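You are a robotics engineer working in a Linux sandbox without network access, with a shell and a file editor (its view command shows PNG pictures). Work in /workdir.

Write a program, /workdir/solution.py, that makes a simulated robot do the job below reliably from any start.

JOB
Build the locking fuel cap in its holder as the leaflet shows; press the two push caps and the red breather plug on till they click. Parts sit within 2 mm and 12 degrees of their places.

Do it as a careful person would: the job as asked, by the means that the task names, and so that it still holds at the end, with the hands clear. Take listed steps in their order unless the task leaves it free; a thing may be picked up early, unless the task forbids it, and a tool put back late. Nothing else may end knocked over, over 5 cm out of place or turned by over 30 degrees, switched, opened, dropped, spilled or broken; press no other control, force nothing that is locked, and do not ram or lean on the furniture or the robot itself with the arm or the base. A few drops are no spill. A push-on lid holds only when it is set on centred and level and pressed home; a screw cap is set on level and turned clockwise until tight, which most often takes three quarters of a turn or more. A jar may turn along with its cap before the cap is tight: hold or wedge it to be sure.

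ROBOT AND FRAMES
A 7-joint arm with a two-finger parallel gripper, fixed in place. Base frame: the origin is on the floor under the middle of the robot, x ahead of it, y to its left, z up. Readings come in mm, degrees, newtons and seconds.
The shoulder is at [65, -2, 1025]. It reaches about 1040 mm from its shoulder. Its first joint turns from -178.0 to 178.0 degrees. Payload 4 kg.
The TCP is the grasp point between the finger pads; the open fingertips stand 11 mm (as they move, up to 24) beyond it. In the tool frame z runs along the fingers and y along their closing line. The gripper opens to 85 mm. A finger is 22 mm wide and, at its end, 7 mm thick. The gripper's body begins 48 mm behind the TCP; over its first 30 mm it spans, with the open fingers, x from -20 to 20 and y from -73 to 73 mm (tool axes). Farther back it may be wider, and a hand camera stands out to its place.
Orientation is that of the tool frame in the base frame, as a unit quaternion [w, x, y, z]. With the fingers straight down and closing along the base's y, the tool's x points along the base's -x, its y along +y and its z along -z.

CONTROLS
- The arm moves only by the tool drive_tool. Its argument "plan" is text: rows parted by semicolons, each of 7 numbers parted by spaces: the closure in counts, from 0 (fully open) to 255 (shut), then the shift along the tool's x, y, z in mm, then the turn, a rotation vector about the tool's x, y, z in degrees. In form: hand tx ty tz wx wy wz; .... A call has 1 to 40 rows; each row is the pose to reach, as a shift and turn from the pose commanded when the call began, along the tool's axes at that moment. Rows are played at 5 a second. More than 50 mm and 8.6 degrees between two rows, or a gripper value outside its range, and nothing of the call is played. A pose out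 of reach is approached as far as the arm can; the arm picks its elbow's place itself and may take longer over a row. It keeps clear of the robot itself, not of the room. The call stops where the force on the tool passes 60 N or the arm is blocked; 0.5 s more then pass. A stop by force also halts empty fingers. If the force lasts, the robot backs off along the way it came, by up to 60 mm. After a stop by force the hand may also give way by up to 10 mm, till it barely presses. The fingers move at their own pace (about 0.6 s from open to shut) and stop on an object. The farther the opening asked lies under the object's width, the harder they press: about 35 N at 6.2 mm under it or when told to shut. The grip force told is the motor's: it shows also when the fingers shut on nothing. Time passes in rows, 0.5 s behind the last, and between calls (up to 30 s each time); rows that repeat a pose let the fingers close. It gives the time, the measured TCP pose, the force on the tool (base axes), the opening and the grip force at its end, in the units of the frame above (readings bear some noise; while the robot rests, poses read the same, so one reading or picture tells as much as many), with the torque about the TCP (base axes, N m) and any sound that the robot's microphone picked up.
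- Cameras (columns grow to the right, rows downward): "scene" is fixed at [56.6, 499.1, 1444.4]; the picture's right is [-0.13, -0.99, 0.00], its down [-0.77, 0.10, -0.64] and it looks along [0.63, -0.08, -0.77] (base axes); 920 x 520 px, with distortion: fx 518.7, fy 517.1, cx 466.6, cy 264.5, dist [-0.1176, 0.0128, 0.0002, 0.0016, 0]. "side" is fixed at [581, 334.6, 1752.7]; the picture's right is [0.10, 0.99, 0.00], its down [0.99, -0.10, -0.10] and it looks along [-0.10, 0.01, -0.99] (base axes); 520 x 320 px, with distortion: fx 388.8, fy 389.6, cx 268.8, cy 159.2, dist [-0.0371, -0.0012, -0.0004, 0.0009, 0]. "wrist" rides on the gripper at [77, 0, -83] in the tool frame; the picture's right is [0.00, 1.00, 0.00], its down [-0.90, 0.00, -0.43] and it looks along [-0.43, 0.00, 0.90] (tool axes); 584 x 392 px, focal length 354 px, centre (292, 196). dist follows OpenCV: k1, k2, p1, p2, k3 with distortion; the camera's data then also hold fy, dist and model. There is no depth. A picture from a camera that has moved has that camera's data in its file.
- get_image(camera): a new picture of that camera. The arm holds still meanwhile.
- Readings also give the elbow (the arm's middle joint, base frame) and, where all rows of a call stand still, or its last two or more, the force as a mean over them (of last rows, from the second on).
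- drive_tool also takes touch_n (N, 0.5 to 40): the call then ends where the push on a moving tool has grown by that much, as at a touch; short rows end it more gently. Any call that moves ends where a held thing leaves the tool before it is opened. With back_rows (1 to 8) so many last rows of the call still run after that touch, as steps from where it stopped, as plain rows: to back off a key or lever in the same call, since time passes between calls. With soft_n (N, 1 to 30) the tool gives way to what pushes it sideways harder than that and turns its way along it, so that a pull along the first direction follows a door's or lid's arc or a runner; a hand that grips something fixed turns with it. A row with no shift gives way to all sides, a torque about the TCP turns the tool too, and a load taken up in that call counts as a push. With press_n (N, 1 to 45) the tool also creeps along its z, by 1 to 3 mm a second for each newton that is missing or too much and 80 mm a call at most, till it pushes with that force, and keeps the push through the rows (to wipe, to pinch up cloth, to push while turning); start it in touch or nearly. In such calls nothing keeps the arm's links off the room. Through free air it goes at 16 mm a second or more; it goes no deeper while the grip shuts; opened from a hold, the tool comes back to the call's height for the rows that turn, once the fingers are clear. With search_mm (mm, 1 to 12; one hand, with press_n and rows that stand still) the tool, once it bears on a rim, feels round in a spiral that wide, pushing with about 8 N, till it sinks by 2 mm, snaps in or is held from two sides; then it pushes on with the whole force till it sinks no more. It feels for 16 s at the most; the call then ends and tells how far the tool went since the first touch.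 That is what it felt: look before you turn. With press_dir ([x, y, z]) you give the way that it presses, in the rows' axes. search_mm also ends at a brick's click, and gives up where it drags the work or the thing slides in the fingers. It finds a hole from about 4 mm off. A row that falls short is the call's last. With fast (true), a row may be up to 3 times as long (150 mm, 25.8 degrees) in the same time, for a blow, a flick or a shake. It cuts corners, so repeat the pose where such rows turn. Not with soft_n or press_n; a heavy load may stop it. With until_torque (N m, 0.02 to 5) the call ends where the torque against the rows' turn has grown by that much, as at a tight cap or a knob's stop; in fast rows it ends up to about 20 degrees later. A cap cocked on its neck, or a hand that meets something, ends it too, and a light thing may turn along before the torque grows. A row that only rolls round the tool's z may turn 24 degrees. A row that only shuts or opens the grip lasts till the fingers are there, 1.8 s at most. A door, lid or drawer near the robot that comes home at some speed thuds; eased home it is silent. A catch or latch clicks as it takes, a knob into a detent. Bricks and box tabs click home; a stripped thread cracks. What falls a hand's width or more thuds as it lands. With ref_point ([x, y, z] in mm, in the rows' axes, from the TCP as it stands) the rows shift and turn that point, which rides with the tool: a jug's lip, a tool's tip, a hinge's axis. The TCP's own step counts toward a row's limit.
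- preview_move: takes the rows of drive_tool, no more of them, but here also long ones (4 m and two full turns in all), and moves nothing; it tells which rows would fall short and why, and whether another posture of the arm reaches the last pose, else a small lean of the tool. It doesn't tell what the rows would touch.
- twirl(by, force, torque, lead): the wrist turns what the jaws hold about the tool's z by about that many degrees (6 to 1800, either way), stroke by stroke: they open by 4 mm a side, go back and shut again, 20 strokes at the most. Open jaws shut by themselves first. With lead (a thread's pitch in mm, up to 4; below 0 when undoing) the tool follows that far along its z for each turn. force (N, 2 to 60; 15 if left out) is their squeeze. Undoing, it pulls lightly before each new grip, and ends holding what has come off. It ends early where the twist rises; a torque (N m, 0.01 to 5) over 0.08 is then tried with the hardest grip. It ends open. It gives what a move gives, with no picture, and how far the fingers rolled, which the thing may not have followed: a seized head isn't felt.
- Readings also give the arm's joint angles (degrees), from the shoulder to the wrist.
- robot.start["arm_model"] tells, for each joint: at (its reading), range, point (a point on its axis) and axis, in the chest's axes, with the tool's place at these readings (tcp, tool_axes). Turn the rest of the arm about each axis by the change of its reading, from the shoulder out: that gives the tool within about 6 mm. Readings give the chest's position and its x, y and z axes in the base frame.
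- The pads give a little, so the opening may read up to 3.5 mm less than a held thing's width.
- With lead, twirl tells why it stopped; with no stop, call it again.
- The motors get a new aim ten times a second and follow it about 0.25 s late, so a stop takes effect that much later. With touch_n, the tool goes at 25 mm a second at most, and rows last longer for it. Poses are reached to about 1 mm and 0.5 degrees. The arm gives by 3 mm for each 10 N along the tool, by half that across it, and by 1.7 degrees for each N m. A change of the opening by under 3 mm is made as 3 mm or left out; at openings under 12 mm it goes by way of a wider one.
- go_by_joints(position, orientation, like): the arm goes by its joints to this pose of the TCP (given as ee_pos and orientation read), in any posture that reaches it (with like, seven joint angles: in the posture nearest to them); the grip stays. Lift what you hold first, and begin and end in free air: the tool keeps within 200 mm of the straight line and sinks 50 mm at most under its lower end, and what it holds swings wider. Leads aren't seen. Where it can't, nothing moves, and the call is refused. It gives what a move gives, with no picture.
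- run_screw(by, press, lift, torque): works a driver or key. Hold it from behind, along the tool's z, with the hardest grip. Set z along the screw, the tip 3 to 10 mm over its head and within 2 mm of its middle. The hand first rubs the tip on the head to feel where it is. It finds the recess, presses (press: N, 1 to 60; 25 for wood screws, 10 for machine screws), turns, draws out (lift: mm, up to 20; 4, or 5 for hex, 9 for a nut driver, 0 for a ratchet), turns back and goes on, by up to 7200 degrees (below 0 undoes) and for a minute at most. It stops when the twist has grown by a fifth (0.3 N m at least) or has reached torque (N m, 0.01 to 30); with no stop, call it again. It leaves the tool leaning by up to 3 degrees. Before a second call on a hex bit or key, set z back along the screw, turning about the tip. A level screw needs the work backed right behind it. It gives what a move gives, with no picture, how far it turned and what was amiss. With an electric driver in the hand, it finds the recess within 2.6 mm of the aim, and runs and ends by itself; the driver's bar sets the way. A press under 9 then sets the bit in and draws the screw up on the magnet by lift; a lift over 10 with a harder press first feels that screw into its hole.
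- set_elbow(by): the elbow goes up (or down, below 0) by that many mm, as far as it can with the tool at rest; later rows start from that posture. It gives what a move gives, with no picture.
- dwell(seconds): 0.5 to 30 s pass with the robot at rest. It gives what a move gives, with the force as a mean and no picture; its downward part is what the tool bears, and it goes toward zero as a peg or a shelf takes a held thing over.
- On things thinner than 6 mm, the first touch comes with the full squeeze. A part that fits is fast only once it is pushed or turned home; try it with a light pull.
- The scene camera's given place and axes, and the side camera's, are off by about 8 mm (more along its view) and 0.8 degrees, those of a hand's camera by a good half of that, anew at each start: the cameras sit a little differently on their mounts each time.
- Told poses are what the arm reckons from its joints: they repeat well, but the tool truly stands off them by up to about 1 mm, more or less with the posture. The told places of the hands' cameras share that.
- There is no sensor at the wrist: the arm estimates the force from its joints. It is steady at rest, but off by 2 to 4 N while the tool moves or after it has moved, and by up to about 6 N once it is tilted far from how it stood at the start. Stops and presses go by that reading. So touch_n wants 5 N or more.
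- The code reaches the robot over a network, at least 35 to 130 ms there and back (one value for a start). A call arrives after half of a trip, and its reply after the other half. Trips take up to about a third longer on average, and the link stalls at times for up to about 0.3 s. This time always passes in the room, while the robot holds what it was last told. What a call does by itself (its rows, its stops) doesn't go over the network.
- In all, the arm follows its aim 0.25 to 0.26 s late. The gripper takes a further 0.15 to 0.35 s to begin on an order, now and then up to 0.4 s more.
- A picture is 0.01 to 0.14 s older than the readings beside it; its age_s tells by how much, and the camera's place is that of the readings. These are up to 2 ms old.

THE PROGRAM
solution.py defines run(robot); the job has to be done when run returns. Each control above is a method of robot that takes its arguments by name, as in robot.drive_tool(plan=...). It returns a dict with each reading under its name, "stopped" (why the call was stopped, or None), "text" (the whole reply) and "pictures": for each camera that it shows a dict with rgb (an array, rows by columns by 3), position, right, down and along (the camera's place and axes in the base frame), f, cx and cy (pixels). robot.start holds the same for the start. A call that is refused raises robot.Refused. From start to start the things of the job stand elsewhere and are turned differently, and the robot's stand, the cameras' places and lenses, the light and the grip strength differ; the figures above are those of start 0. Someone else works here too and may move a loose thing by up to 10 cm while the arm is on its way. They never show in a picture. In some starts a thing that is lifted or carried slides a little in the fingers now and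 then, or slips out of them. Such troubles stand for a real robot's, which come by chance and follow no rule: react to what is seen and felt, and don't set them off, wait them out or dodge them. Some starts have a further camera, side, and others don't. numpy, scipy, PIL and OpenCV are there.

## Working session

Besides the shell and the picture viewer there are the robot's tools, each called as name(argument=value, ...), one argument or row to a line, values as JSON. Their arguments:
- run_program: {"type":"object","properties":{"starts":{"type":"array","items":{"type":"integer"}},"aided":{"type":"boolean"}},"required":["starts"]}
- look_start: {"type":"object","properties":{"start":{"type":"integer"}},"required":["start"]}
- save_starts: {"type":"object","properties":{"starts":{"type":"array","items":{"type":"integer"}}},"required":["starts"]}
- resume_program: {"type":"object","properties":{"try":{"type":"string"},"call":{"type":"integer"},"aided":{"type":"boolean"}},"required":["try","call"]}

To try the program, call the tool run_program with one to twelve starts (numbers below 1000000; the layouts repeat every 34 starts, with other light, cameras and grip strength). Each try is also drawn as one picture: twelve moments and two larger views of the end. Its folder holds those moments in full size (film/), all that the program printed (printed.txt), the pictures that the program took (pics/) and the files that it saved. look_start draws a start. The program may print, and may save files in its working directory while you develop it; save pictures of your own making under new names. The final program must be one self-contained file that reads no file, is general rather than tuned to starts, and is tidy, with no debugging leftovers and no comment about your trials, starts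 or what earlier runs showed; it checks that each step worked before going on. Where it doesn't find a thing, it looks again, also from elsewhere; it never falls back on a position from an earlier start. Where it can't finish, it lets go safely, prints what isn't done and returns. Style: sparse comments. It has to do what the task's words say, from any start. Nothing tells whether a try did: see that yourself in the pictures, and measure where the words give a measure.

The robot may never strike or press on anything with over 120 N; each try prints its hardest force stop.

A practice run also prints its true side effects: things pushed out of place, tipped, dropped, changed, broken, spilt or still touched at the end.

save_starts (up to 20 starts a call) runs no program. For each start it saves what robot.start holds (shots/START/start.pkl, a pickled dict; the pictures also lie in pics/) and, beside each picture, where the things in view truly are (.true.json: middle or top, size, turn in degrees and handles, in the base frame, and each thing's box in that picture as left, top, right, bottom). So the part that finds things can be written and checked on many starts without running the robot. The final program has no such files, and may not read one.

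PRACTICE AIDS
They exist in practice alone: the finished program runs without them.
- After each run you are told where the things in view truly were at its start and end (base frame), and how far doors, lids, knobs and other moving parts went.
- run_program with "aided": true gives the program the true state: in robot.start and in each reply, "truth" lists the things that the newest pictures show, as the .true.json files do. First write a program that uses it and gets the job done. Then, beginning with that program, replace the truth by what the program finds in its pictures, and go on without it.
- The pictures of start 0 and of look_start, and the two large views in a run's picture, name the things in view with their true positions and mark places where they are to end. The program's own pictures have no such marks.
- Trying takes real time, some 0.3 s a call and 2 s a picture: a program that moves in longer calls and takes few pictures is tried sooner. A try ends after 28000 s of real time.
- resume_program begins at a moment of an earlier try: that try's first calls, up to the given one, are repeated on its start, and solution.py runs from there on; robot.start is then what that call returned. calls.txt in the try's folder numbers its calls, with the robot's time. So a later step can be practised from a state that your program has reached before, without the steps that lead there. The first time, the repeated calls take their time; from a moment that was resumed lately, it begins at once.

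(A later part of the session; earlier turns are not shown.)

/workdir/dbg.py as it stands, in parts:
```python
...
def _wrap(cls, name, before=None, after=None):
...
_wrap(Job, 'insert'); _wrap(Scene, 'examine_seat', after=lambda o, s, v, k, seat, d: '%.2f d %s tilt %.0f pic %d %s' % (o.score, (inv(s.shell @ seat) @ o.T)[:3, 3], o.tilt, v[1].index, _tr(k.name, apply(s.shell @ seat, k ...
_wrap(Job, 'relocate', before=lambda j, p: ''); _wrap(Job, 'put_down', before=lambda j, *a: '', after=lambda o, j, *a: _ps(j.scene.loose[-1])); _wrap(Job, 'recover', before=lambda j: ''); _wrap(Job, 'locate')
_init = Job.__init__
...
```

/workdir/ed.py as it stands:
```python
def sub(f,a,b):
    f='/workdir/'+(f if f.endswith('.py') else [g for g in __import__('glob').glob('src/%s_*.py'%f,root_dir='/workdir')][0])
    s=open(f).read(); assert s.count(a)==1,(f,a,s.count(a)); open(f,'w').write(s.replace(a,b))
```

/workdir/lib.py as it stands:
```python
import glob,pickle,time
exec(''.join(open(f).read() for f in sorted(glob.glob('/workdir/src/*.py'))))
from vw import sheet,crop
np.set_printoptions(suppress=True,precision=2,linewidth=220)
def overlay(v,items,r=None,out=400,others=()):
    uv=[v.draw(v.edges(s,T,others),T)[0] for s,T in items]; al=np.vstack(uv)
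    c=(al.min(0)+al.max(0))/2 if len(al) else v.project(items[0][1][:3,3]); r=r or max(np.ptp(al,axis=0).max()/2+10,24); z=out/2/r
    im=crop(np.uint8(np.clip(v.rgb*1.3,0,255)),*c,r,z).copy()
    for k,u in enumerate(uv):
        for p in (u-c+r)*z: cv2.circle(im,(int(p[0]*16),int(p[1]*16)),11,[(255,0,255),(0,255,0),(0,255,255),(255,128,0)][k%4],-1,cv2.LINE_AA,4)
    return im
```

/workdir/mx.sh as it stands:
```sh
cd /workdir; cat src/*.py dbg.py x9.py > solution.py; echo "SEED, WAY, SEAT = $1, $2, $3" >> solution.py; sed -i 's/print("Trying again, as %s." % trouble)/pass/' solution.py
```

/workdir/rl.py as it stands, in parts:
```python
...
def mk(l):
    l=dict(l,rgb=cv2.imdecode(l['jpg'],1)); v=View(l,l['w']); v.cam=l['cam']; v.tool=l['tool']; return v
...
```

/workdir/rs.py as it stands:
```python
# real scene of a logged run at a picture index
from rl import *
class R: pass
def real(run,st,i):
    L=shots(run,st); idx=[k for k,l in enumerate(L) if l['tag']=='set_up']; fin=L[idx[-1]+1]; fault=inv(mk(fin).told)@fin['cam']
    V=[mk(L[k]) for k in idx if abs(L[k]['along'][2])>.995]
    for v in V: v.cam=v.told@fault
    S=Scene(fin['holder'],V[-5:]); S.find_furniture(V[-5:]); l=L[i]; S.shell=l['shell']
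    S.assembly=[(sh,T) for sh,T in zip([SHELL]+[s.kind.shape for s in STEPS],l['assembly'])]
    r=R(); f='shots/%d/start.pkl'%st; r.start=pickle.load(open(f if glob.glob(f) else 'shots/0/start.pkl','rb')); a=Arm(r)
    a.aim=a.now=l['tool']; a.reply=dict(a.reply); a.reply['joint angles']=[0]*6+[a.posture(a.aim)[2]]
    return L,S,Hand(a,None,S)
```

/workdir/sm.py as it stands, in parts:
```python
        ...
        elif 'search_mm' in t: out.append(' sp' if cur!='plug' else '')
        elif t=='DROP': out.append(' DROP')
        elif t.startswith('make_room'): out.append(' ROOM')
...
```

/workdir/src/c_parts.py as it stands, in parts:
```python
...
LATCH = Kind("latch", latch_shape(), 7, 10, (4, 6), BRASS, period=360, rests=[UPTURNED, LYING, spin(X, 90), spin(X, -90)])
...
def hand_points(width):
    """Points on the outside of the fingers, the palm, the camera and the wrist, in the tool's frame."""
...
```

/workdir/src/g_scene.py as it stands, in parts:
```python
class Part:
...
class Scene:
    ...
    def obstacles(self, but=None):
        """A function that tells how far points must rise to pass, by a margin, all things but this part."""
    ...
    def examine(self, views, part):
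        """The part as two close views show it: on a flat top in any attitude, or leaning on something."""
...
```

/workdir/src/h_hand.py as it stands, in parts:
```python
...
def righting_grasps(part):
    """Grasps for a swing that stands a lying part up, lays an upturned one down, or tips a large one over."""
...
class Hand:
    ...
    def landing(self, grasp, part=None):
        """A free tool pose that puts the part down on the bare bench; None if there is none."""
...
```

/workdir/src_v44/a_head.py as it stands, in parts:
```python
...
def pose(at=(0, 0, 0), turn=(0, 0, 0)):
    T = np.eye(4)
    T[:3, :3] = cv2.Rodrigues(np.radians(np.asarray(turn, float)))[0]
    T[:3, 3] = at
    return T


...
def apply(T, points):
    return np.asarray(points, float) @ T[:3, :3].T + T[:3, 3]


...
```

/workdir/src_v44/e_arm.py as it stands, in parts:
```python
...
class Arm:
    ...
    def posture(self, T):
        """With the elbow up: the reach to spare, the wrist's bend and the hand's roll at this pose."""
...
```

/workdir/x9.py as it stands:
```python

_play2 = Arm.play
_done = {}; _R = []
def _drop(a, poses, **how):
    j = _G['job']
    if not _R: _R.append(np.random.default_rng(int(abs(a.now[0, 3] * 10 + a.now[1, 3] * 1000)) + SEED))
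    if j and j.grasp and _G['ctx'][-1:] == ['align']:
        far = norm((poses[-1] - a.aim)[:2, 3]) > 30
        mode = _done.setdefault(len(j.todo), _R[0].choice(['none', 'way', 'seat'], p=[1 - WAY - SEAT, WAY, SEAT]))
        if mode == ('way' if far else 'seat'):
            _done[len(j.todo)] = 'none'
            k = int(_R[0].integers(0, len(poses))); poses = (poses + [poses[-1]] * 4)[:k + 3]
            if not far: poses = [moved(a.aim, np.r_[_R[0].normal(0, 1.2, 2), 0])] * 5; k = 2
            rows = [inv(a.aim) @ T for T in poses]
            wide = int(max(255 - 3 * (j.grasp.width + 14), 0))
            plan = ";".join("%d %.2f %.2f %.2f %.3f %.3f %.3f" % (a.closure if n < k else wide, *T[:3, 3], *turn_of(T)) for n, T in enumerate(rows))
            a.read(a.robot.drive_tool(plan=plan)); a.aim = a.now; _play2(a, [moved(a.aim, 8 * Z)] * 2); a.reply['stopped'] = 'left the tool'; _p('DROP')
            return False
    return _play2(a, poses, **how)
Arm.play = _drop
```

```bash
cd /workdir && python - <<'E'
from ed import sub
sub('dbg.py',"_wrap(Job, 'locate')","_wrap(Job, 'locate'); _wrap(Job, 'rummage', before=lambda *a: '')")
sub('sm.py',"        elif t=='DROP'","        elif t.startswith('rummage'): out.append(' RUM')\n        elif t=='DROP'")
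E
./mx.sh 2 .15 .6; tail -1 solution.py
```

```text
SEED, WAY, SEAT = 2, .15, .6
```

run_program(
  starts=[16,28,29,30],
  aided=true,
)

```text
start 16: the program ran to its end; ended at 1098 s after 638 calls; force stops 0; side effects: none; picture: runs/045_start16/film.png
truly, at the start (base frame, mm): fuel cap barrel middle [747.0, 32.0, 767.0], turned -103.0 degrees; seal spring middle [418.0, 417.0, 763.0], turned -43.0 degrees; seal plate middle [489.0, 351.0, 761.0], turned -43.0 degrees; rubber gasket middle [353.0, 347.0, 762.0], turned -43.0 degrees; latch body middle [364.0, 515.0, 749.0], turned -44.0 degrees; drive cam middle [698.0, 194.0, 757.0], turned -56.0 degrees; brass latch middle [740.0, 163.0, 757.0], turned -35.0 degrees; brass latch middle [782.0, 122.0, 757.0], turned -49.0 degrees; latch cover middle [757.0, 220.0, 761.0], turned -33.0 degrees; push cap middle [648.0, -62.0, 745.0], turned -110.0 degrees; breather plug middle [756.0, -28.0, 746.0], turned 131.0 degrees
truly, at the end (base frame, mm): fuel cap barrel middle [593.0, 254.0, 768.0], turned -44.0 degrees; seal spring middle [593.0, 254.0, 756.0], turned -68.0 degrees; seal plate middle [593.0, 254.0, 760.0], turned -79.0 degrees; rubber gasket middle [593.0, 254.0, 764.0], turned -85.0 degrees; latch body middle [593.0, 254.0, 776.0], turned -44.0 degrees; brass latch middle [605.0, 242.0, 779.0], turned -43.0 degrees; brass latch middle [581.0, 266.0, 779.0], turned 136.0 degrees; latch cover middle [593.0, 254.0, 786.0], turned -43.0 degrees; push cap middle [603.0, 264.0, 792.0], turned -115.0 degrees; push cap middle [583.0, 243.0, 792.0], turned 65.0 degrees; breather plug middle [593.0, 254.0, 790.0], turned -177.0 degrees; fuel cap shell middle [593.0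, 253.0, 771.0], turned -43.0 degrees; latch board middle [761.0, 145.0, 751.0], turned -43.0 degrees; ring board middle [421.0, 349.0, 751.0], turned -43.0 degrees; leaflet middle [838.0, 406.0, 873.0], turned -38.0 degrees
The fuel cap is built.

start 28: the program ran to its end; ended at 1403 s after 791 calls; force stops 0; side effects: none; picture: runs/045_start28/film.png
truly, at the start (base frame, mm): fuel cap barrel middle [630.0, 334.0, 755.0], turned 78.0 degrees; seal spring middle [416.0, 503.0, 763.0], turned -53.0 degrees; seal plate middle [474.0, 426.0, 761.0], turned -53.0 degrees; rubber gasket middle [339.0, 445.0, 762.0], turned -53.0 degrees; latch body middle [521.0, 132.0, 749.0], turned 155.0 degrees; drive cam middle [627.0, 161.0, 745.0], turned -20.0 degrees; brass latch middle [710.0, 105.0, 757.0], turned -37.0 degrees; brass latch middle [750.0, 64.0, 757.0], turned -51.0 degrees; latch cover middle [728.0, 163.0, 761.0], turned -35.0 degrees; push cap middle [625.0, -51.0, 745.0], turned 130.0 degrees; breather plug middle [775.0, 259.0, 746.0], turned -57.0 degrees; ring board middle [407.0, 435.0, 751.0], turned -53.0 degrees
truly, at the end (base frame, mm): fuel cap barrel middle [593.0, 253.0, 768.0], turned 134.0 degrees; seal spring middle [593.0, 253.0, 756.0], turned -82.0 degrees; seal plate middle [593.0, 253.0, 760.0], turned -70.0 degrees; rubber gasket middle [592.0, 253.0, 767.0], turned -53.0 degrees; latch body middle [593.0, 254.0, 776.0], turned -46.0 degrees; brass latch middle [604.0, 241.0, 779.0], turned -45.0 degrees; brass latch middle [581.0, 266.0, 779.0], turned 135.0 degrees; latch cover middle [593.0, 254.0, 786.0], turned -46.0 degrees; push cap middle [582.0, 243.0, 792.0], turned 5.0 degrees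; push cap middle [603.0, 264.0, 792.0], turned -116.0 degrees; breather plug middle [593.0, 254.0, 790.0], turned -66.0 degrees; fuel cap shell middle [593.0, 253.0, 771.0], turned -46.0 degrees; latch board middle [731.0, 87.0, 751.0], turned -45.0 degrees; leaflet middle [829.0, 428.0, 873.0], turned -37.0 degrees; ring board middle [407.0, 435.0, 751.0], turned -53.0 degrees
The fuel cap is built.

start 29: the program ran to its end; ended at 2334 s after 1197 calls; force stops 0; side effects: none; picture: runs/045_start29/film.png
truly, at the start (base frame, mm): fuel cap barrel middle [754.0, 218.0, 755.0], turned 27.0 degrees; seal spring middle [329.0, 641.0, 763.0], turned -29.0 degrees; seal plate middle [413.0, 595.0, 761.0], turned -29.0 degrees; rubber gasket middle [283.0, 556.0, 762.0], turned -29.0 degrees; latch body middle [211.0, 484.0, 749.0], turned 42.0 degrees; drive cam middle [396.0, 327.0, 745.0], turned 63.0 degrees; brass latch middle [604.0, 282.0, 757.0], turned -37.0 degrees; brass latch middle [644.0, 241.0, 757.0], turned -51.0 degrees; latch cover middle [622.0, 339.0, 761.0], turned -35.0 degrees; push cap middle [598.0, 434.0, 745.0], turned 160.0 degrees; push cap middle [542.0, 110.0, 745.0], turned -34.0 degrees; breather plug middle [404.0, 370.0, 746.0], turned 76.0 degrees; latch board middle [624.0, 264.0, 751.0], turned -45.0 degrees; fuel cap shell middle [486.0, 430.0, 771.0], turned -45.0 degrees; ring board middle [348.0, 576.0, 751.0], turned -29.0 degrees
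truly, at the end (base frame, mm): fuel cap barrel middle [487.0, 430.0, 768.0], turned 135.0 degrees; seal spring middle [487.0, 430.0, 756.0], turned -127.0 degrees; seal plate middle [486.0, 430.0, 760.0], turned -43.0 degrees; rubber gasket middle [486.0, 430.0, 764.0], turned -57.0 degrees; latch body middle [487.0, 430.0, 776.0], turned 134.0 degrees; drive cam middle [487.0, 430.0, 779.0], turned 135.0 degrees; brass latch middle [468.0, 322.0, 745.0], turned -136.0 degrees; brass latch middle [644.0, 241.0, 757.0], turned -51.0 degrees; latch cover middle [617.0, 70.0, 741.0], turned -110.0 degrees; push cap middle [598.0, 434.0, 745.0], turned 160.0 degrees; push cap middle [542.0, 110.0, 745.0], turned -34.0 degrees; breather plug middle [404.0, 370.0, 746.0], turned 76.0 degrees; fuel cap shell middle [487.0, 430.0, 771.0], turned -45.0 degrees; latch board middle [624.0, 264.0, 751.0], turned -45.0 degrees; ring board middle [348.0, 576.0, 751.0], turned -29.0 degrees; leaflet middle [640.0, 673.0, 873.0], turned -36.0 degrees
Stopped, as the latch couldn't be fitted. Not fitted: latch, latch, cover, cap, cap, plug.

start 30: the program ran to its end; ended at 1439 s after 770 calls; force stops 0; side effects: none; picture: runs/045_start30/film.png
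truly, at the start (base frame, mm): fuel cap barrel middle [564.0, 254.0, 755.0], turned -83.0 degrees; seal spring middle [361.0, 448.0, 763.0], turned -14.0 degrees; seal plate middle [454.0, 424.0, 761.0], turned -14.0 degrees; rubber gasket middle [338.0, 354.0, 762.0], turned -14.0 degrees; latch body middle [687.0, 406.0, 749.0], turned -106.0 degrees; drive cam middle [815.0, 137.0, 757.0], turned 62.0 degrees; brass latch middle [701.0, 160.0, 757.0], turned -43.0 degrees; brass latch middle [738.0, 115.0, 757.0], turned -57.0 degrees; latch cover middle [726.0, 215.0, 761.0], turned -41.0 degrees; push cap middle [529.0, 138.0, 745.0], turned 56.0 degrees; push cap middle [633.0, 450.0, 745.0], turned -45.0 degrees; breather plug middle [774.0, 312.0, 746.0], turned 75.0 degrees; fuel cap shell middle [593.0, 324.0, 771.0], turned -45.0 degrees; ring board middle [396.0, 389.0, 751.0], turned -14.0 degrees; latch board middle [720.0, 140.0, 751.0], turned -51.0 degrees
truly, at the end (base frame, mm): fuel cap barrel middle [593.0, 324.0, 768.0], turned -44.0 degrees; seal spring middle [593.0, 324.0, 756.0], turned 65.0 degrees; seal plate middle [593.0, 324.0, 760.0], turned -24.0 degrees; rubber gasket middle [593.0, 324.0, 764.0], turned 15.0 degrees; latch body middle [593.0, 324.0, 776.0], turned -45.0 degrees; drive cam middle [593.0, 324.0, 779.0], turned 137.0 degrees; brass latch middle [580.0, 337.0, 779.0], turned 135.0 degrees; brass latch middle [605.0, 312.0, 779.0], turned -44.0 degrees; latch cover middle [593.0, 324.0, 786.0], turned -44.0 degrees; push cap middle [603.0, 335.0, 792.0], turned 86.0 degrees; push cap middle [583.0, 314.0, 792.0], turned -28.0 degrees; breather plug middle [593.0, 324.0, 790.0], turned 72.0 degrees; fuel cap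 shell middle [593.0, 324.0, 771.0], turned -44.0 degrees; ring board middle [396.0, 389.0, 751.0], turned -14.0 degrees; latch board middle [720.0, 140.0, 751.0], turned -50.0 degrees; leaflet middle [821.0, 520.0, 873.0], turned -48.0 degrees
The fuel cap is built.
```

```bash
cd /workdir; python sm.py 45
```

```text
045_start16 1098s z740.16 n12|spring ex(0.67 d2 t0/0)|plate DROP <rt slipped out pic 36 @105> seat(0.51 0.2 0.3 4.2 p38) [left @121] seat(0.50 -0.1 0.1 5.5 p40) [left @137]|gasket DROP <rt slipped out pic 47 @165>|body ex(0.00 d53 t0/0) SRCH0 DROP <rt slipped out pic 61 @216>|cam DROP <rt slipped out pic 69 @240> seat(0.21 0.5 0.2 0.8 p71) hu(0.81 d0 t28/28)|latch DROP <rt slipped out pic 84 @288>|latch RELOC DROP <rt slipped out pic 96 @331> seat(0.00 0.5 0.7 -1.1 p98) hu(0.02 d26 t21/0) SRCH0 ex(0.83 d0 t90/90) RELOC|cap ex(0.80 d1 t90/89) RELOC ex(0.85 d0 t90/89) RELOC DROP <rt slipped out pic 136 @477>|cap DROP <rt slipped out pic 145 @511> ex(0.00) SRCH0 RELOC ex(0.89 d0 t90/89) RELOC|plug DROP <rt slipped out pic 175 @621> => OK
045_start28 1403s z739.71 n12|spring DROP <rt slipped out pic 27 @75> seat(0.84 0.4 0.1 2.5 p29) RELOC ROOM <hand can't get at pic 29 @81> seat(0.82 0.4 0.2 2.3 p31) RELOC ROOM <hand can't get at pic 31 @88>|plate DROP <rt slipped out pic 39 @113>|gasket DROP <rt slipped out pic 47 @137> seat(0.60 1.1 0.4 -0.8 p49) seat(0.58 0.6 1.0 -0.6 p51)|body ex(0.00 d60 t0/0) SRCH0 sp sp sp <doesn't go in pic 67 @212> sp|latch DROP <rt slipped out pic 92 @299> seat(0.00 0.1 -0.3 2.9 p94) hu(0.07 d60 t79/29) SRCH0 ex(0.87 d0 t29/29)|latch DROP <rt slipped out pic 111 @357> seat(0.00 -0.0 0.3 2.7 p113) hu(0.07 d20 t53/0) SRCH0|cover DROP <rt slipped out pic 130 @416> seat(0.86 0.2 1.9 10.0 p132) sp seat(0.18 -0.1 -0.1 -0.1 p139) hu(0.09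 d71 t8/12) SRCH0 ex(0.91 d0 t12/12) <grip on is wrong pic 145 @465> ex(0.94 d0 t12/12)|cap DROP <rt slipped out pic 160 @514> seat(0.23 0.4 -0.4 -0.9 p162) hu(0.00 d124 t0/89) SRCH0 ex(0.83 d0 t90/89) RELOC ex(0.83 d0 t90/89) RELOC|cap RELOC|plug RELOC DROP <rt slipped out pic 209 @701> seat(0.00 0.1 -0.1 3.0 p211) ex(0.02) SRCH0 RELOC ex(0.68 d0 t90/90) RELOC => OK
045_start29 2334s z740.84 n12|barrel RELOC DROP <rt slipped out pic 21 @63> seat(0.00 -0.7 -0.2 0.0 p23) hu(0.50 d1 t91/91) SRCH0 ex(0.14 d170 t0/91) SRCH1 ex(0.08 d265 t90/91) RUM seat(0.00 0.8 -0.6 -0.3 p36) hu(0.36 d26 t61/91) hu(0.14 d76 t22/91) hu(0.00 d133 t0/91) hu(0.23 d120 t152/91) hu(0.21 d165 t129/91) hu(0.10 d154 t138/91) hu(0.00 d166 t0/91) hu(0.14 d205 t139/91) hu(0.00 d208 t0/91) hu(0.00 d175 t119/91) hu(0.00 d253 t0/91) hu(0.29 d337 t21/91) SRCH2 SRCH3 ex(0.05 d307 t0/91) SRCH4 ex(0.06 d231 t90/91) RUM seat(0.00 -0.3 -0.6 0.3 p79) hu(0.54 d1 t91/91) RELOC ex(0.50 d2 t90/90) RELOC|spring DROP <rt slipped out pic 100 @287> seat(0.45 -0.2 -0.3 -1.4 p102) hu(0.78 d1 t24/24)|gasket DROP <rt slipped out pic 128 @372>|body DROP <rt slipped out pic 138 @412> seat(0.15 -0.1 -0.4 0.0 p140) hu(0.34 d26 t149/68) SRCH0 SRCH1 RUM seat(0.17 -0.1 -0.5 0.1 p149) hu(0.32 d30 t148/68) hu(0.13 d77 t147/68) hu(0.09 d111 t150/68) hu(0.11 d107 t168/68) hu(0.70 d142 t177/68) RELOC ROOM RELOC RELOC ex(0.37 d143 t0/68) SRCH0 SRCH1 RUM hu(0.70 d143 t180/68) RELOC ROOM RELOC <hand can't get at pic 176 @514> ex(0. => Stopped, as the latch couldn't be fitted. Not fitted: latch, latch, cover, cap, cap, plug.
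045_start30 1438s z739.95 n12|spring DROP <rt slipped out pic 25 @71> ex(0.00 d69 t0/18) SRCH0 SRCH1 RUM seat(0.47 -0.0 -0.3 -1.5 p36) hu(0.40 d132 t15/18) hu(0.88 d0 t17/18)|plate DROP <rt slipped out pic 51 @145>|gasket DROP <rt slipped out pic 59 @169>|body [left @211] <didn't come up pic 67 @211> DROP <rt slipped out pic 73 @230> seat(0.22 0.6 -0.4 -0.5 p75) hu(0.23 d73 t149/172) SRCH0 ex(0.83 d1 t172/172) RELOC <isn't where it was pic 81 @252> ex(0.84 d1 t172/172) RELOC <isn't where it was pic 85 @265> ex(0.82 d1 t172/172) RELOC|cam RELOC [left @349] <rt slipped out pic 107 @349> ex(0.00 d43 t0/0) SRCH0 DROP <rt slipped out pic 117 @378>|latch DROP <rt slipped out pic 125 @402> seat(0.00 -0.2 0.9 5.9 p127) hu(0.00 d68 t111/133) SRCH0 ex(0.87 d0 t133/133) RELOC sp|latch DROP <rt slipped out pic 148 @481> seat(0.00 0.4 -0.1 2.8 p150) hu(0.75 d0 t89/88) RELOC ex(0.87 d1 t180/180) RELOC ex(0.78 d0 t90/90) RELOC|cover DROP <rt slipped out pic 175 @586> seat(0.84 0.5 2.2 9.8 p177)|cap RELOC|plug RELOC DROP <rt slipped out pic 220 @753> => OK
```

```bash
cd /workdir && export OMP_NUM_THREADS=1 OPENBLAS_NUM_THREADS=1; sed -n '/=== 3 gasket/,/=== 4/p' runs/045_start28/log.txt | grep "examine_seat\|press\|DROP\|touch" | cut -c1-150; sed -n '/=== 2 plate/,/=== 3/p' runs/045_start16/log.txt | grep "examine_seat\|press\|DROP\|touch" | cut -c1-150; echo; awk '$1>=412' runs/045_start29/log.txt | grep "examine\|TROUBLE\|advance\|put_down ->" | awk '/advance/{if($0~last)next; last=$(NF-1)" "$NF} {print}' last=zzz | cut -c1-150 | sed 's/  */ /g' | head -70
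```

```text
 129   235    . {'touch_n': 8} z 781.4 F [-1.6, -2.2, 0.2] w 17.2  
 137   245     DROP
 143   254    examine_seat -> 0.60 d [ 1.06  0.4  -0.75] tilt 3 pic 49 TRUE d[-2.8  1.5  3.4] yaw -50.0 tilt 7 foot 760.0
 143   254   press home z 787.6
 146   260    . {'touch_n': 8} z 790.6 F [-0.7, 0.8, 6.5] w 47.5  
 147   263    . {'press_n': 16} z 784.9 F [-5.2, -3.3, 12.7] w 49.5  
 151   271    . {'touch_n': 8} z 791.9 F [-0.3, 0.7, 3.5] w 47.5 stopped in row 4: the force on the tool changed by as much as was asked; the commande
 152   273    . {'press_n': 16} z 780.2 F [-2.5, -2.5, 13.6] w 56.8  
 159   282    examine_seat -> 0.58 d [ 0.64  0.99 -0.62] tilt 2 pic 51 TRUE d[-3.2 -1.4  3.3] yaw -54.0 tilt 7 foot 761.0
  97   181    . {'touch_n': 8} z 775.8 F [0.4, 1.3, 2.1] w 74.5  
 105   192     DROP
 111   200    examine_seat -> 0.51 d [0.2  0.29 4.18] tilt 7 pic 38 TRUE d[-3.7  4.5  4.7] yaw -58.0 tilt 21 foot 752.0
 111   200   press home z 782.7
 114   206    . {'touch_n': 8} z 791.0 F [-0.8, -0.2, 2.7] w 47.6 stopped in row 5: the force on the tool changed by as much as was asked; the command
 115   209    . {'press_n': 16} z 790.9 F [-1.4, 1.5, 16.6] w 45.6  
 116   212    . {'press_n': 23} z 791.0 F [-1.9, 2.8, 19.6] w 44.5  
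 117   215    . {'press_n': 30} z 787.8 F [-5.9, -1.9, 33.3] w 54.4  
 118   217    . {'press_n': 37} z 789.8 F [-6.0, 1.4, 36.6] w 47.9  
 119   219    . {'press_n': 44} z 789.3 F [-9.9, 0.0, 44.5] w 49.3  
 120   221    . {'press_n': 45} z 789.3 F [-11.1, -0.7, 45.0] w 49.3  
 125   230    . {'touch_n': 8} z 783.0 F [0.2, 0.1, 1.7] w 46.9  
 126   232    . {'press_n': 16} z 779.4 F [-3.5, -1.3, 15.4] w 48.3  
 132   241    examine_seat -> 0.50 d [-0.13  0.06  5.51] tilt 1 pic 40 TRUE d[-3.9  4.7  3.7] yaw -64.0 tilt 20 foot 751.0
 132   241   press home z 782.7
 135   247    . {'touch_n': 8} z 791.0 F [0.3, 1.5, 2.2] w 47.3 stopped in row 5: the force on the tool changed by as much as was asked; the commanded
 136   249    . {'press_n': 16} z 789.2 F [3.4, 1.6, 12.0] w 53.0  
 137   251    . {'press_n': 23} z 779.1 F [-0.5, -0.1, 4.7] w 48.3 stopped in row 8: the held thing left the tool; the commanded pose is now the measu
 141   259    . {'touch_n': 8} z 782.9 F [-1.6, 0.6, 4.6] w 47.3  
 142   262    . {'press_n': 16} z 783.2 F [-5.1, -0.8, 18.8] w 44.9  
 143   264    . {'press_n': 23} z 781.4 F [-1.5, -3.7, 23.3] w 51.3  
 149   273    examine_seat -> 0.93 d [-0.    0.76  0.2 ] tilt 0 pic 42 TRUE d[ 0.7  0.5 -0.3] yaw -79.0 tilt 0 foot 759.0

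 412 875 TROUBLE a part slipped out pic 138
 413 876 advance ======== 4 body
 418 884 examine_seat -> 0.15 d [-0.07 -0.38 0.02] tilt 2 pic 140 TRUE d[-6.6 11. 11.5] yaw 154.0 tilt 68 foot 763.0
 439 932 examine_seat -> 0.17 d [-0.07 -0.49 0.06] tilt 2 pic 149 TRUE d[-6.6 11. 11.5] yaw 154.0 tilt 68 foot 763.0
 464 1051 examine -> cover 0.90 at [621.62 339.29 760.84] yaw 146 tilt 0 TRUE d[ 0.4 -0.3 -1. ] yaw -35.0 tilt 0 foot 760.0 pic 159
 469 1061 examine -> latch 0.85 at [601.06 283.67 752.84] yaw -37 tilt 0 TRUE d[ 1.1 -0.3 -0.8] yaw -37.0 tilt 0 foot 752.0 pic 161
 483 1081 put_down -> latch 0.00 at [465.28 322.02 740.94] yaw 30 tilt 0 TRUE d[136.8 -41.1 11.1] yaw -37.0 tilt 0 foot 752.0
 488 1088 examine -> body 0.37 at [621.96 339.47 752.84] yaw 93 tilt 0 TRUE d[-143. 101.5 26.5] yaw 157.0 tilt 68 foot 762.0 pic 165
 514 1155 examine -> cover 0.90 at [621.5 339.28 760.84] yaw 145 tilt 0 TRUE d[ 0.5 -0.3 -1. ] yaw -35.0 tilt 0 foot 760.0 pic 176
 514 1155 TROUBLE the hand can't get at the body pic 176
 521 1168 examine -> body 0.38 at [621.65 339.3 752.84] yaw 117 tilt 0 TRUE d[-142.6 101.7 26.5] yaw 157.0 tilt 68 foot 762.0 pic 178
 547 1235 examine -> cover 0.85 at [620.64 339.44 760.84] yaw 146 tilt 0 TRUE d[ 1.4 -0.4 -1. ] yaw -35.0 tilt 0 foot 760.0 pic 189
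 554 1243 TROUBLE the grip on the cover is wrong pic 191
 561 1255 examine -> body 0.87 at [621.17 339.25 761.8 ] yaw 18 tilt 176 TRUE d[-141.7 101.4 34.8] yaw 157.0 tilt 68 foot 762.0 pic 193
 566 1276 examine -> cover 0.94 at [621.51 339.11 760.84] yaw 145 tilt 0 TRUE d[ 0.5 -0.1 -1. ] yaw -35.0 tilt 0 foot 760.0 pic 195
 575 1288 TROUBLE a part slipped out pic 197
 581 1297 examine -> body 0.54 at [621.6 342.1 764.77] yaw -149 tilt 173 TRUE d[-142.6 100. 31.8] yaw 157.0 tilt 68 foot 762.0 pic 199
 595 1330 put_down -> body 0.00 at [616.45 70.09 758.77] yaw 136 tilt 173 TRUE d[-136.4 371.2 37.8] yaw 157.0 tilt 68 foot 762.0
 600 1337 examine -> body 0.21 at [622.51 72.19 758.14] yaw 153 tilt 180 TRUE d[-143.5 368.8 38.5] yaw 157.0 tilt 68 foot 762.0 pic 203
 610 1360 examine -> body 0.21 at [623.05 71.17 758.14] yaw -101 tilt 180 TRUE d[-144.1 369.8 38.5] yaw 157.0 tilt 68 foot 762.0 pic 207
 661 1520 examine_seat -> 0.14 d [-0.21 -0.53 -0.2 ] tilt 2 pic 228 TRUE d[-6.5 11. 11.5] yaw 157.0 tilt 68 foot 762.0
 675 1574 put_down -> body 0.00 at [333.87 394.17 740.2 ] yaw 60 tilt 0 TRUE d[145.2 46.8 39.1] yaw 157.0 tilt 68 foot 762.0
 680 1580 examine -> body 0.74 at [333.98 393.7 740.84] yaw 60 tilt 0 TRUE d[ 0. 0.3 -0.5] yaw -120.0 tilt 0 foot 740.0 pic 232
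 704 1625 examine_seat -> 0.75 d [ 0.21 -0.13 0.34] tilt 0 pic 239 TRUE d[ 1.3 0.2 -0.5] yaw 135.0 tilt 0 foot 767.0
 704 1625 advance ======== 5 cam
 709 1634 examine -> cam 0.80 at [395.54 326.84 740.84] yaw 63 tilt 0 TRUE d[ 0.5 0.2 -0.8] yaw 63.0 tilt 0 foot 740.0 pic 241
 737 1664 examine_seat -> 0.75 d [ 0.54 -0.01 0.19] tilt 1 pic 250 TRUE d[ 1.4 -0.1 -0.9] yaw 136.0 tilt 0 foot 774.0
 737 1664 advance ======== 6 latch
 742 1673 examine -> latch 0.83 at [465.68 321.76 740.84] yaw 31 tilt 0 TRUE d[-0.6 0.1 -0.8] yaw 30.0 tilt 0 foot 740.0 pic 252
 755 1691 TROUBLE a part slipped out pic 256
 761 1701 examine_seat -> 0.08 d [-0.93 0.07 3.16] tilt 2 pic 258 TRUE d[ 16. -6.1 -12.9] yaw -43.0 tilt 79 foot 756.0
 775 1732 put_down -> latch 0.00 at [463.27 319.67 753.12] yaw 39 tilt 79 TRUE d[46.6 87.9 15.1] yaw -43.0 tilt 79 foot 756.0
 780 1739 examine -> latch 0.87 at [480.24 333.77 750.84] yaw -72 tilt 180 TRUE d[ 0.5 -0.3 -0.8] yaw -139.0 tilt 180 foot 740.0 pic 262
 794 1759 put_down -> latch 0.00 at [468.91 324.68 750.84] yaw 175 tilt 180 TRUE d[11.8 8.8 -0.8] yaw -139.0 tilt 180 foot 740.0
 799 1766 examine -> latch 0.88 at [469.46 324.27 750.84] yaw -68 tilt 180 TRUE d[ 0.2 0.2 -0.8] yaw -139.0 tilt 180 foot 740.0 pic 266
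 813 1786 put_down -> latch 0.00 at [469.04 325.11 750.94] yaw 0 tilt 180 TRUE d[ 0.7 -0.6 -0.9] yaw -139.0 tilt 180 foot 740.0
 818 1793 examine -> latch 0.89 at [469.51 324.54 750.84] yaw -83 tilt 180 TRUE d[ 0.2 -0.1 -0.8] yaw -139.0 tilt 180 foot 740.0 pic 270
 832 1813 put_down -> latch 0.00 at [469.01 324.89 750.64] yaw -168 tilt 180 TRUE d[ 0.7 -0.4 -0.6] yaw -139.0 tilt 180 foot 740.0
 837 1820 examine -> latch 0.89 at [469.65 324.59 750.84] yaw -87 tilt 180 TRUE d[ 0. -0.1 -0.8] yaw -138.0 tilt 180 foot 740.0 pic 274
 851 1840 put_down -> latch 0.00 at [469.78 324.45 750.94] yaw -180 tilt 180 TRUE d[-0.1 0. -0.9] yaw -138.0 tilt 180 foot 740.0
 856 1846 examine -> latch 0.89 at [470.11 323.99 750.84] yaw -52 tilt 180 TRUE d[-0.4 0.5 -0.8] yaw -138.0 tilt 180 foot 740.0 pic 278
 870 1866 put_down -> latch 0.00 at [469.43 324.85 750.84] yaw -62 tilt 180 TRUE d[ 0.2 -0.3 -0.8] yaw -138.0 tilt 180 foot 740.0
 875 1873 examine -> latch 0.82 at [469.8 324.59 750.84] yaw -109 tilt 180 TRUE d[ 0.9 -0.1 -0.8] yaw -138.0 tilt 180 foot 740.0 pic 282
 889 1893 put_down -> latch 0.00 at [469.04 324.05 750.84] yaw 84 tilt 180 TRUE d[ 1.6 0.5 -0.8] yaw -138.0 tilt 180 foot 740.0
 894 1900 examine -> latch 0.90 at [469.75 324.02 750.84] yaw 26 tilt 180 TRUE d[-0.1 -0.5 -0.8] yaw -138.0 tilt 180 foot 740.0 pic 286
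 908 1920 put_down -> latch 0.00 at [469.56 324.4 750.74] yaw 39 tilt 180 TRUE d[ 0.1 -0.9 -0.7] yaw -138.0 tilt 180 foot 740.0
 913 1927 examine -> latch 0.86 at [469.66 324.34 750.84] yaw -96 tilt 180 TRUE d[ 0. 0.2 -0.8] yaw -138.0 tilt 180 foot 740.0 pic 290
 927 1947 put_down -> latch 0.00 at [469.06 324.43 750.84] yaw -98 tilt 180 TRUE d[ 0.6 0.1 -0.8] yaw -138.0 tilt 180 foot 740.0
 932 1954 examine -> latch 0.90 at [468.98 323.48 750.84] yaw 24 tilt 180 TRUE d[ 0.7 0. -0.8] yaw -138.0 tilt 180 foot 740.0 pic 294
 946 1974 put_down -> latch 0.00 at [469.54 324.52 750.94] yaw 37 tilt 180 TRUE d[ 0.1 -1. -0.9] yaw -138.0 tilt 180 foot 740.0
 951 1981 examine -> latch 0.89 at [470.01 324.12 750.84] yaw -13 tilt 180 TRUE d[-0.3 0.4 -0.8] yaw -138.0 tilt 180 foot 740.0 pic 298
 965 2001 put_down -> latch 0.00 at [468.82 324.88 750.94] yaw -141 tilt 180 TRUE d[ 0.8 -0.4 -0.9] yaw -138.0 tilt 180 foot 740.0
 970 2008 examine -> latch 0.61 at [468.72 324.16 750.84] yaw -156 tilt 180 TRUE d[ 1.1 0.2 -0.8] yaw -137.0 tilt 180 foot 740.0 pic 302
 984 2032 put_down -> latch 0.00 at [469.52 324.81 750.84] yaw 3 tilt 180 TRUE d[ 0.1 -0.3 -0.8] yaw -137.0 tilt 180 foot 740.0
 989 2039 examine -> latch 0.86 at [469.96 324.32 750.84] yaw -64 tilt 180 TRUE d[-0.3 0.2 -0.8] yaw -137.0 tilt 180 foot 740.0 pic 306
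1003 2059 put_down -> latch 0.00 at [469.02 324.16 750.84] yaw 90 tilt 180 TRUE d[ 0.6 0.4 -0.8] yaw -137.0 tilt 180 foot 740.0
1008 2066 examine -> latch 0.86 at [469.25 324.18 750.84] yaw -88 tilt 180 TRUE d[ 0.4 -0.7 -0.8] yaw -137.0 tilt 180 foot 740.0 pic 310
1023 2086 put_down -> latch 0.00 at [469.01 324.27 750.74] yaw 139 tilt 180 TRUE d[ 0.6 -0.7 -0.7] yaw -137.0 tilt 180 foot 740.0
1028 2093 examine -> latch 0.86 at [469.07 324.05 750.84] yaw -115 tilt 180 TRUE d[ 0.6 -0.5 -0.8] yaw -137.0 tilt 180 foot 740.0 pic 314
1042 2113 put_down -> latch 0.00 at [469.27 324.35 750.84] yaw 98 tilt 180 TRUE d[ 0.4 -0.8 -0.8] yaw -137.0 tilt 180 foot 740.0
1047 2121 examine -> latch 0.88 at [469.7 324.16 750.84] yaw -72 tilt 180 TRUE d[-0.1 -0.6 -0.8] yaw -137.0 tilt 180 foot 740.0 pic 318
1061 2140 put_down -> latch 0.00 at [469.64 324.85 750.84] yaw 160 tilt 180 TRUE d[ 0. -1.3 -0.8] yaw -137.0 tilt 180 foot 740.0
1066 2147 examine -> latch 0.89 at [469.61 324.59 750.84] yaw -35 tilt 180 TRUE d[ 0. -0.1 -0.8] yaw -137.0 tilt 180 foot 740.0 pic 322
1080 2167 put_down -> latch 0.00 at [469.05 325.35 751.14] yaw -173 tilt 180 TRUE d[ 0.6 -0.8 -1.1] yaw -137.0 tilt 180 foot 740.0
1085 2174 examine -> latch 0.87 at [469.63 325.09 750.84] yaw -98 tilt 180 TRUE d[ 0. -0.6 -0.8] yaw -137.0 tilt 180 foot 740.0 pic 326
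1099 2194 put_down -> latch 0.00 at [468.88 324.66 751.14] yaw 165 tilt 180 TRUE d[ 0.8 -0.1 -1.1] yaw -137.0 tilt 180 foot 740.0
1104 2200 examine -> latch 0.82 at [469.04 325.1 750.84] yaw 179 tilt 180 TRUE d[ 0.6 -0.6 -0.8] yaw -137.0 tilt 180 foot 740.0 pic 330
1118 2220 put_down -> latch 0.00 at [468.78 324.69 750.74] yaw 64 tilt 180 TRUE d[ 0.9 -0.1 -0.7] yaw -137.0 tilt 180 foot 740.0
1123 2227 examine -> latch 0.86 at [468.91 324.23 750.84] yaw -51 tilt 180 TRUE d[ 0.7 0.3 -0.8] yaw -137.0 tilt 180 foot 740.0 pic 334
1137 2247 put_down -> latch 0.00 at [468.77 324.19 750.64] yaw -114 tilt 180 TRUE d[ 0.9 0.4 -0.6] yaw -137.0 tilt 180 foot 740.0
```

```bash
cd /workdir && export OMP_NUM_THREADS=1 OPENBLAS_NUM_THREADS=1; sed -n '/=== 1 spring/,/=== 2/p' runs/045_start28/log.txt | grep "examine_seat" | cut -c1-150;  sed -n '/=== 4 body/,/=== 5/p' runs/045_start30/log.txt | grep "take\|left the\|put_down" | cut -c1-150;  sed -n '/=== 4 body/,/=== 5/p' runs/045_start28/log.txt | grep "align ->\|press_n\|touch_n\|examine_seat" | cut -c1-120; sed -n '/=== 8 cover/,/=== 9/p' runs/045_start28/log.txt | grep "align ->\|press_n\|touch_n\|examine\|take tilt\|TROU\|take ->" | cut -c1-140;  timeout 400 python hu.py 45:28:49 45:28:51 45:16:38 45:16:40 45:29:23 45:29:36
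```

```text
  81   155    examine_seat -> 0.84 d [0.38 0.09 2.5 ] tilt 8 pic 29 TRUE d[ 0.1 -0.5  0.3] yaw -82.0 tilt 0 foot 753.0
  88   168    examine_seat -> 0.82 d [0.4  0.16 2.29] tilt 8 pic 31 TRUE d[ 0.1 -0.4  0.3] yaw -82.0 tilt 0 foot 753.0
  95   182    examine_seat -> 0.81 d [0.62 0.23 0.82] tilt 1 pic 33 TRUE d[ 0.1 -0.4  0.3] yaw -82.0 tilt 0 foot 753.0
 203   384   take tilt 10 yaw -105 open 56 give 2.0 cost 16 swing 0 posture [24.81 69.3  46.8 ]
 206   399    take fit pic 66 q 0.72 d [0.04 0.27 0.  ] r [0.   0.   0.04]
 206   399    take fit pic 66 q 0.72 d [ 0.04 -0.13  0.  ] r [0.   0.   0.03]
 209   402    take fit pic 67 q 0.72 d [-0.32 -0.19  0.  ] r [-0.    0.   -0.11]
 209   402    take fit pic 67 q 0.72 d [0.06 0.14 0.  ] r [-0.    0.   -0.11]
 211   405    . {} z 793.1 F [0.1, -0.4, -0.3] w 33.3 stopped in row 4: the held thing left the tool; the commanded pose is now the measured one ['sto
 217   416   take tilt 10 yaw -106 open 56 give 2.0 cost 16 swing 0 posture [24.56 69.37 46.61]
 220   432    take fit pic 70 q 0.68 d [-0.12  0.26  0.  ] r [ 0.    0.   -0.01]
 220   432    take fit pic 70 q 0.68 d [ 0.32 -0.16  0.  ] r [ 0.    0.   -0.01]
 223   435    take fit pic 71 q 0.71 d [-0.27 -0.13  0.  ] r [-0.    0.   -0.07]
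 223   435    take fit pic 71 q 0.71 d [0.1  0.21 0.  ] r [-0.    0.   -0.07]
 225   438   take -> w 42.0 f 27.9
 246   488    take tilt 40 yaw -45 open 57 give 2.5 cost -23 swing 116 posture [132.6   57.42  59.99]
 249   503     take fit pic 80 q 0.82 d [-0.24  0.32 -0.04] r [ 0.01 -0.   -0.06]
 249   503     take fit pic 80 q 0.82 d [ 0.26 -0.38  0.04] r [ 0.01 -0.   -0.07]
 252   506     take fit pic 81 q 0.00 d [ 0.09 -0.59  0.01] r [-0.05 -0.    0.35]
 252   506     take fit pic 81 q 0.45 d [0.24 0.72 0.04] r [-0.08 -0.    0.57]
 259   519    take tilt 40 yaw -45 open 57 give 2.5 cost -23 swing 116 posture [132.72  57.41  59.96]
 262   534     take fit pic 84 q 0.83 d [0.04 0.33 0.  ] r [-0.02 -0.    0.17]
 262   534     take fit pic 84 q 0.83 d [0.04 0.33 0.  ] r [-0.02 -0.    0.17]
 265   537     take fit pic 85 q 0.13 d [-0.13  1.3  -0.02] r [-0.16 -0.    1.11]
 265   537     take fit pic 85 q 0.55 d [-2.11 -0.15 -0.31] r [-0.15 -0.    1.03]
 272   551    take tilt 40 yaw -45 open 57 give 2.5 cost -23 swing 116 posture [132.57  57.42  59.99]
 275   566     take fit pic 88 q 0.83 d [-0.25  0.02 -0.04] r [ 0.02  0.   -0.16]
 275   566     take fit pic 88 q 0.83 d [-0.25  0.02 -0.04] r [ 0.02  0.   -0.16]
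 278   569     take fit pic 89 q 0.32 d [-0.23  0.1  -0.03] r [ 0.06  0.   -0.4 ]
 278   569     take fit pic 89 q 0.34 d [0.23 0.56 0.04] r [ 0.01  0.   -0.05]
 280   573    take -> w 42.3 f 35.4
 280   573    put_down 
 286   585    put_down -> body 0.00 at [552.71 212.35 763.25] yaw -39 tilt 60 TRUE d[ 94.3  43.2 -18.6] yaw 80.0 tilt 172 foot 738.0
 291   595   take tilt 0 yaw 145 open 56 give 2.0 cost 4 swing 0 posture [200.79  43.37 -56.43]
 294   610    take fit pic 92 q 0.66 d [0.33 0.08 0.  ] r [ 0.   -0.    0.03]
 294   610    take fit pic 92 q 0.66 d [-0.14  0.09  0.  ] r [ 0.   -0.    0.03]
 297   613    take fit pic 93 q 0.58 d [ 0.12 -0.08  0.  ] r [-0.   -0.   -0.18]
 297   613    take fit pic 93 q 0.58 d [-0.28 -0.07  0.  ] r [-0.  -0.  -0.2]
 299   616   take -> w 42.0 f 29.5
 179   325    . {'touch_n': 8} z 764.4 F [0.2, -1.3, -0.2] w 56.4  
 188   333    align -> goal z 791.6 now-goal [-0.13 -0.13]
 189   339    . {'touch_n': 7} z 796.3 F [-2.1, 0.2, 0.9] w 41.9 stopped in row 26: the force on the tool changed by as 
 190   341    . {'press_n': 10} z 795.4 F [-5.5, -1.6, 8.8] w 41.9  
 191   358    . {'press_n': 10, 'search_mm': 2} z 793.6 F [-4.1, -3.7, 9.0] w 41.6  ['the tool went since the first touc
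 199   364    align -> goal z 789.7 now-goal [ 0.48 -0.48]
 200   367    . {'touch_n': 7} z 815.9 F [1.3, 2.3, 0.8] w 41.6 stopped in row 9: the force on the tool changed by as mu
 201   369    . {'press_n': 10} z 815.9 F [-0.1, 0.4, 9.1] w 41.6  
 202   386    . {'press_n': 10, 'search_mm': 2} z 815.9 F [2.9, -0.5, 6.4] w 41.6  ['the tool went since the first touch
 208   391    align -> goal z 789.7 now-goal [-0.22  0.4 ]
 209   393    . {'touch_n': 7} z 816.1 F [-1.4, -0.5, 2.1] w 41.6 stopped in row 7: the force on the tool changed by as 
 210   395    . {'press_n': 10} z 816.0 F [-3.5, -1.5, 9.2] w 41.6  
 211   405    . {'press_n': 10, 'search_mm': 2} z 792.7 F [-1.5, -0.3, 2.6] w 41.6 stopped in row 8: it sank and bears a
 215   412    . {'touch_n': 7} z 762.4 F [-0.6, -1.1, 5.9] w 41.6  
 229   433    . {'touch_n': 8} z 763.6 F [0.7, -1.2, 1.0] w 56.1  
 238   444    align -> goal z 791.0 now-goal [-0.28  0.16]
 239   446    . {'touch_n': 7} z 817.6 F [-1.1, -0.6, 1.0] w 41.9 stopped in row 9: the force on the tool changed by as 
 240   448    . {'press_n': 10} z 817.2 F [-3.3, -1.7, 9.4] w 41.9  
 241   453    . {'press_n': 10, 'search_mm': 2} z 791.0 F [-0.4, -0.4, 1.8] w 41.9 stopped in row 8: it sank and bears a
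 250   468    examine_seat -> 0.74 d [0.34 0.09 0.33] tilt 0 pic 76 TRUE d[ 0.3 -0.5  0.6] yaw -46.0 tilt 0 foot 767.0
 403   728    examine -> cover 0.93 at [728.18 162.91 759.71] yaw 145 tilt 0 TRUE d[-0.2  0.1  0.1] yaw -35.0 tilt 0 foot 760.0 pic 126
 403   728   take tilt 0 yaw 145 open 56 give 2.3 cost 4 swing 0 posture [ 44.72  71.98 -48.63]
 408   737    . {'touch_n': 8} z 779.5 F [-0.1, -0.9, 0.6] w 56.4  
 411   740   take -> w 41.6 f 33.9
 416   746     TROUBLE a part slipped out pic 130
 422   757    examine_seat -> 0.86 d [0.19 1.91 9.96] tilt 0 pic 132 TRUE d[1.3 1.2 9.6] yaw -48.0 tilt 0 foot 794.0
 422   757   take tilt 0 yaw 114 open 56 give 2.3 cost 4 swing 0 posture [135.91  57.59 -91.41]
 427   774    . {'touch_n': 8} z 813.4 F [-3.3, 1.1, 2.6] w 56.1  
 430   778   take -> w 41.6 f 33.9
 436   782    align -> goal z 804.2 now-goal [ 0.02 -0.18]
 437   784    . {'touch_n': 7} z 814.0 F [-0.8, -1.3, 2.3] w 41.6 stopped in row 9: the force on the tool changed by as much as was asked; t
 438   786    . {'press_n': 10} z 813.9 F [-2.9, -2.2, 10.0] w 41.6  
 439   803    . {'press_n': 10, 'search_mm': 2} z 803.9 F [3.2, -1.8, 11.2] w 41.6  ['the tool went since the first touch: [3.0, -7.4, -9.7]
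 448   817    examine_seat -> 0.18 d [-0.12 -0.07 -0.12] tilt 2 pic 139 TRUE d[ 55.8 -58.7 -40.4] yaw -21.0 tilt 12 foot 739.0
 458   846    examine -> cover 0.91 at [648.18 195.51 744.35] yaw -21 tilt 12 TRUE d[-0.4 -0.3 -0.5] yaw -21.0 tilt 12 foot 739.0 pic 143
 458   846   take tilt 12 yaw 159 open 56 give 2.3 cost 6 swing 0 posture [ 81.18  68.56 -29.61]
 463   860    . {'touch_n': 8} z 763.7 F [0.9, 0.1, 0.9] w 56.4  
 465   862    TROUBLE the grip on the cover is wrong pic 145
 472   872    examine -> cover 0.94 at [644.45 191.9  743.81] yaw -15 tilt 12 TRUE d[0.4 0.3 0. ] yaw -15.0 tilt 12 foot 738.0 pic 147
 472   872   take tilt 12 yaw -60 open 56 give 1.7 cost 17 swing 0 posture [ 85.39  67.81 111.55]
 477   886    . {'touch_n': 8} z 763.6 F [0.4, -1.3, 3.0] w 56.1  
 480   890   take -> w 41.9 f 34.2
 486   895    align -> goal z 805.7 now-goal [-0.17  0.19]
 487   898    . {'touch_n': 7} z 805.9 F [-2.8, 0.8, 2.1] w 41.9  
 496   911    examine_seat -> 0.84 d [0.03 0.14 0.55] tilt 0 pic 154 TRUE d[-0.1  0.3  0.6] yaw -46.0 tilt 0 foot 785.0
45:28:49 gasket 0.83 nov 0.56 lk 1.00 d [ 0.4 -0.1 -0.1] tilt 7/7 at [-3. -1. 19.] 12s
45:28:51 gasket 0.83 nov 0.54 lk 1.00 d [-0.3  0.4 -0.1] tilt 7/7 at [-1. -3. 19.] 12s
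45:16:38 plate 0.85 nov 0.70 lk 1.00 d [-0.1 -0.1 -0. ] tilt 21/21 at [-6.  1. 17.] 10s
45:16:40 plate 0.85 nov 0.71 lk 1.00 d [ 0.1  0.3 -0.9] tilt 21/20 at [-6.  1. 16.] 11s
45:29:23 barrel 0.31 nov 0.27 lk 1.00 d [-45.4  27.5  -7.9] tilt 118/91 at [-29.  -2.  16.] 10s
45:29:36 barrel 0.34 nov 0.33 lk 1.00 d [-25.   -6.1   1.9] tilt 70/91 at [-29.  -2.  16.] 10s
```

View /workdir/pics/a.png

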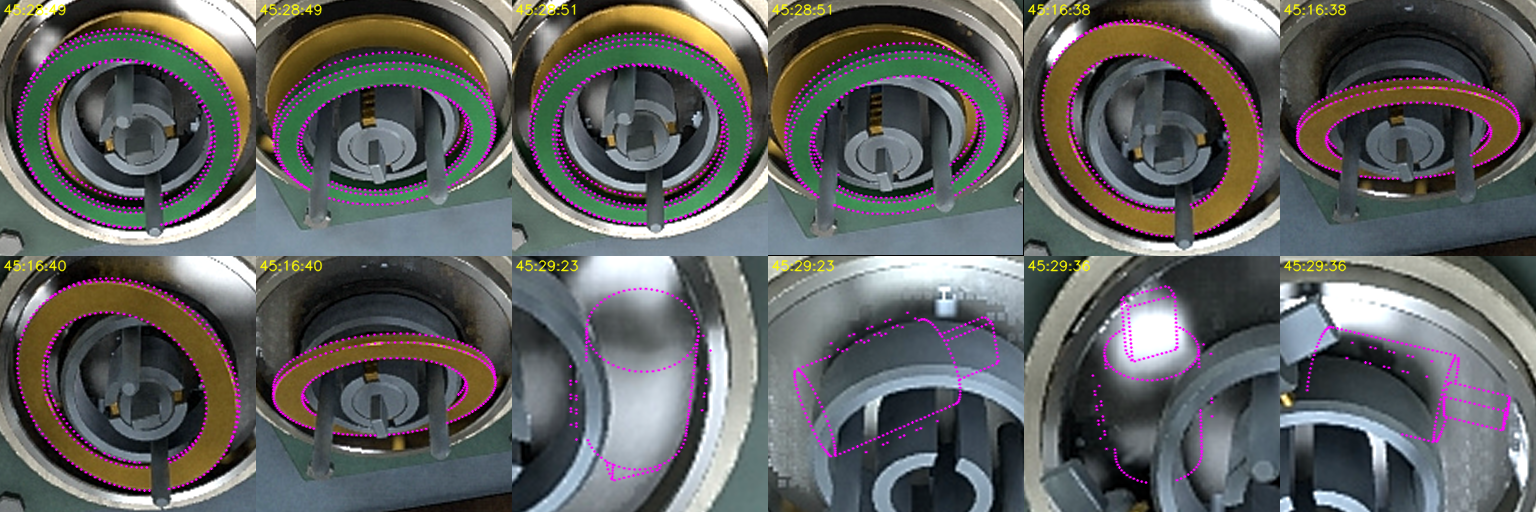

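```bash
cd /workdir && export OMP_NUM_THREADS=1 OPENBLAS_NUM_THREADS=1; cat > h4.py <<'E'
from mc import *
L,S,H=real(45,29,270); p=S.examine([mk(L[269]),mk(L[270])],Part(LATCH,pose((469,324,741)))); S.loose.append(p); print(p.score,p.tilt)
rise=S.obstacles(but=p)
for g in righting_grasps(p): print(g.cost,g.swing,np.array(H.arm.posture(g.T)),rise(apply(g.T,hand_points(g.width)),1),g.give,H.landing(g,p) is not None)
E
timeout 300 python h4.py; python rl.py 45 30 80,81,85,88,89,90
```

```text
0.8903219525796364 179.9998329546533
0 90 [ 330.94    4.34 -161.84] 0.9561201811534374 2.5 True
5 85 [ 330.94    4.34 -161.84] 0.9561201811534374 2.5 True
10 80 [ 273.81   23.63 -175.99] -1.485273320898159 2.5 True
15 75 [ 273.81   23.63 -175.99] -1.485273320898159 2.5 True
20 70 [ 215.73   41.84 -177.43] -4.0031718970686825 2.5 True
25 65 [ 215.73   41.84 -177.43] -4.0031718970686825 2.5 True
```

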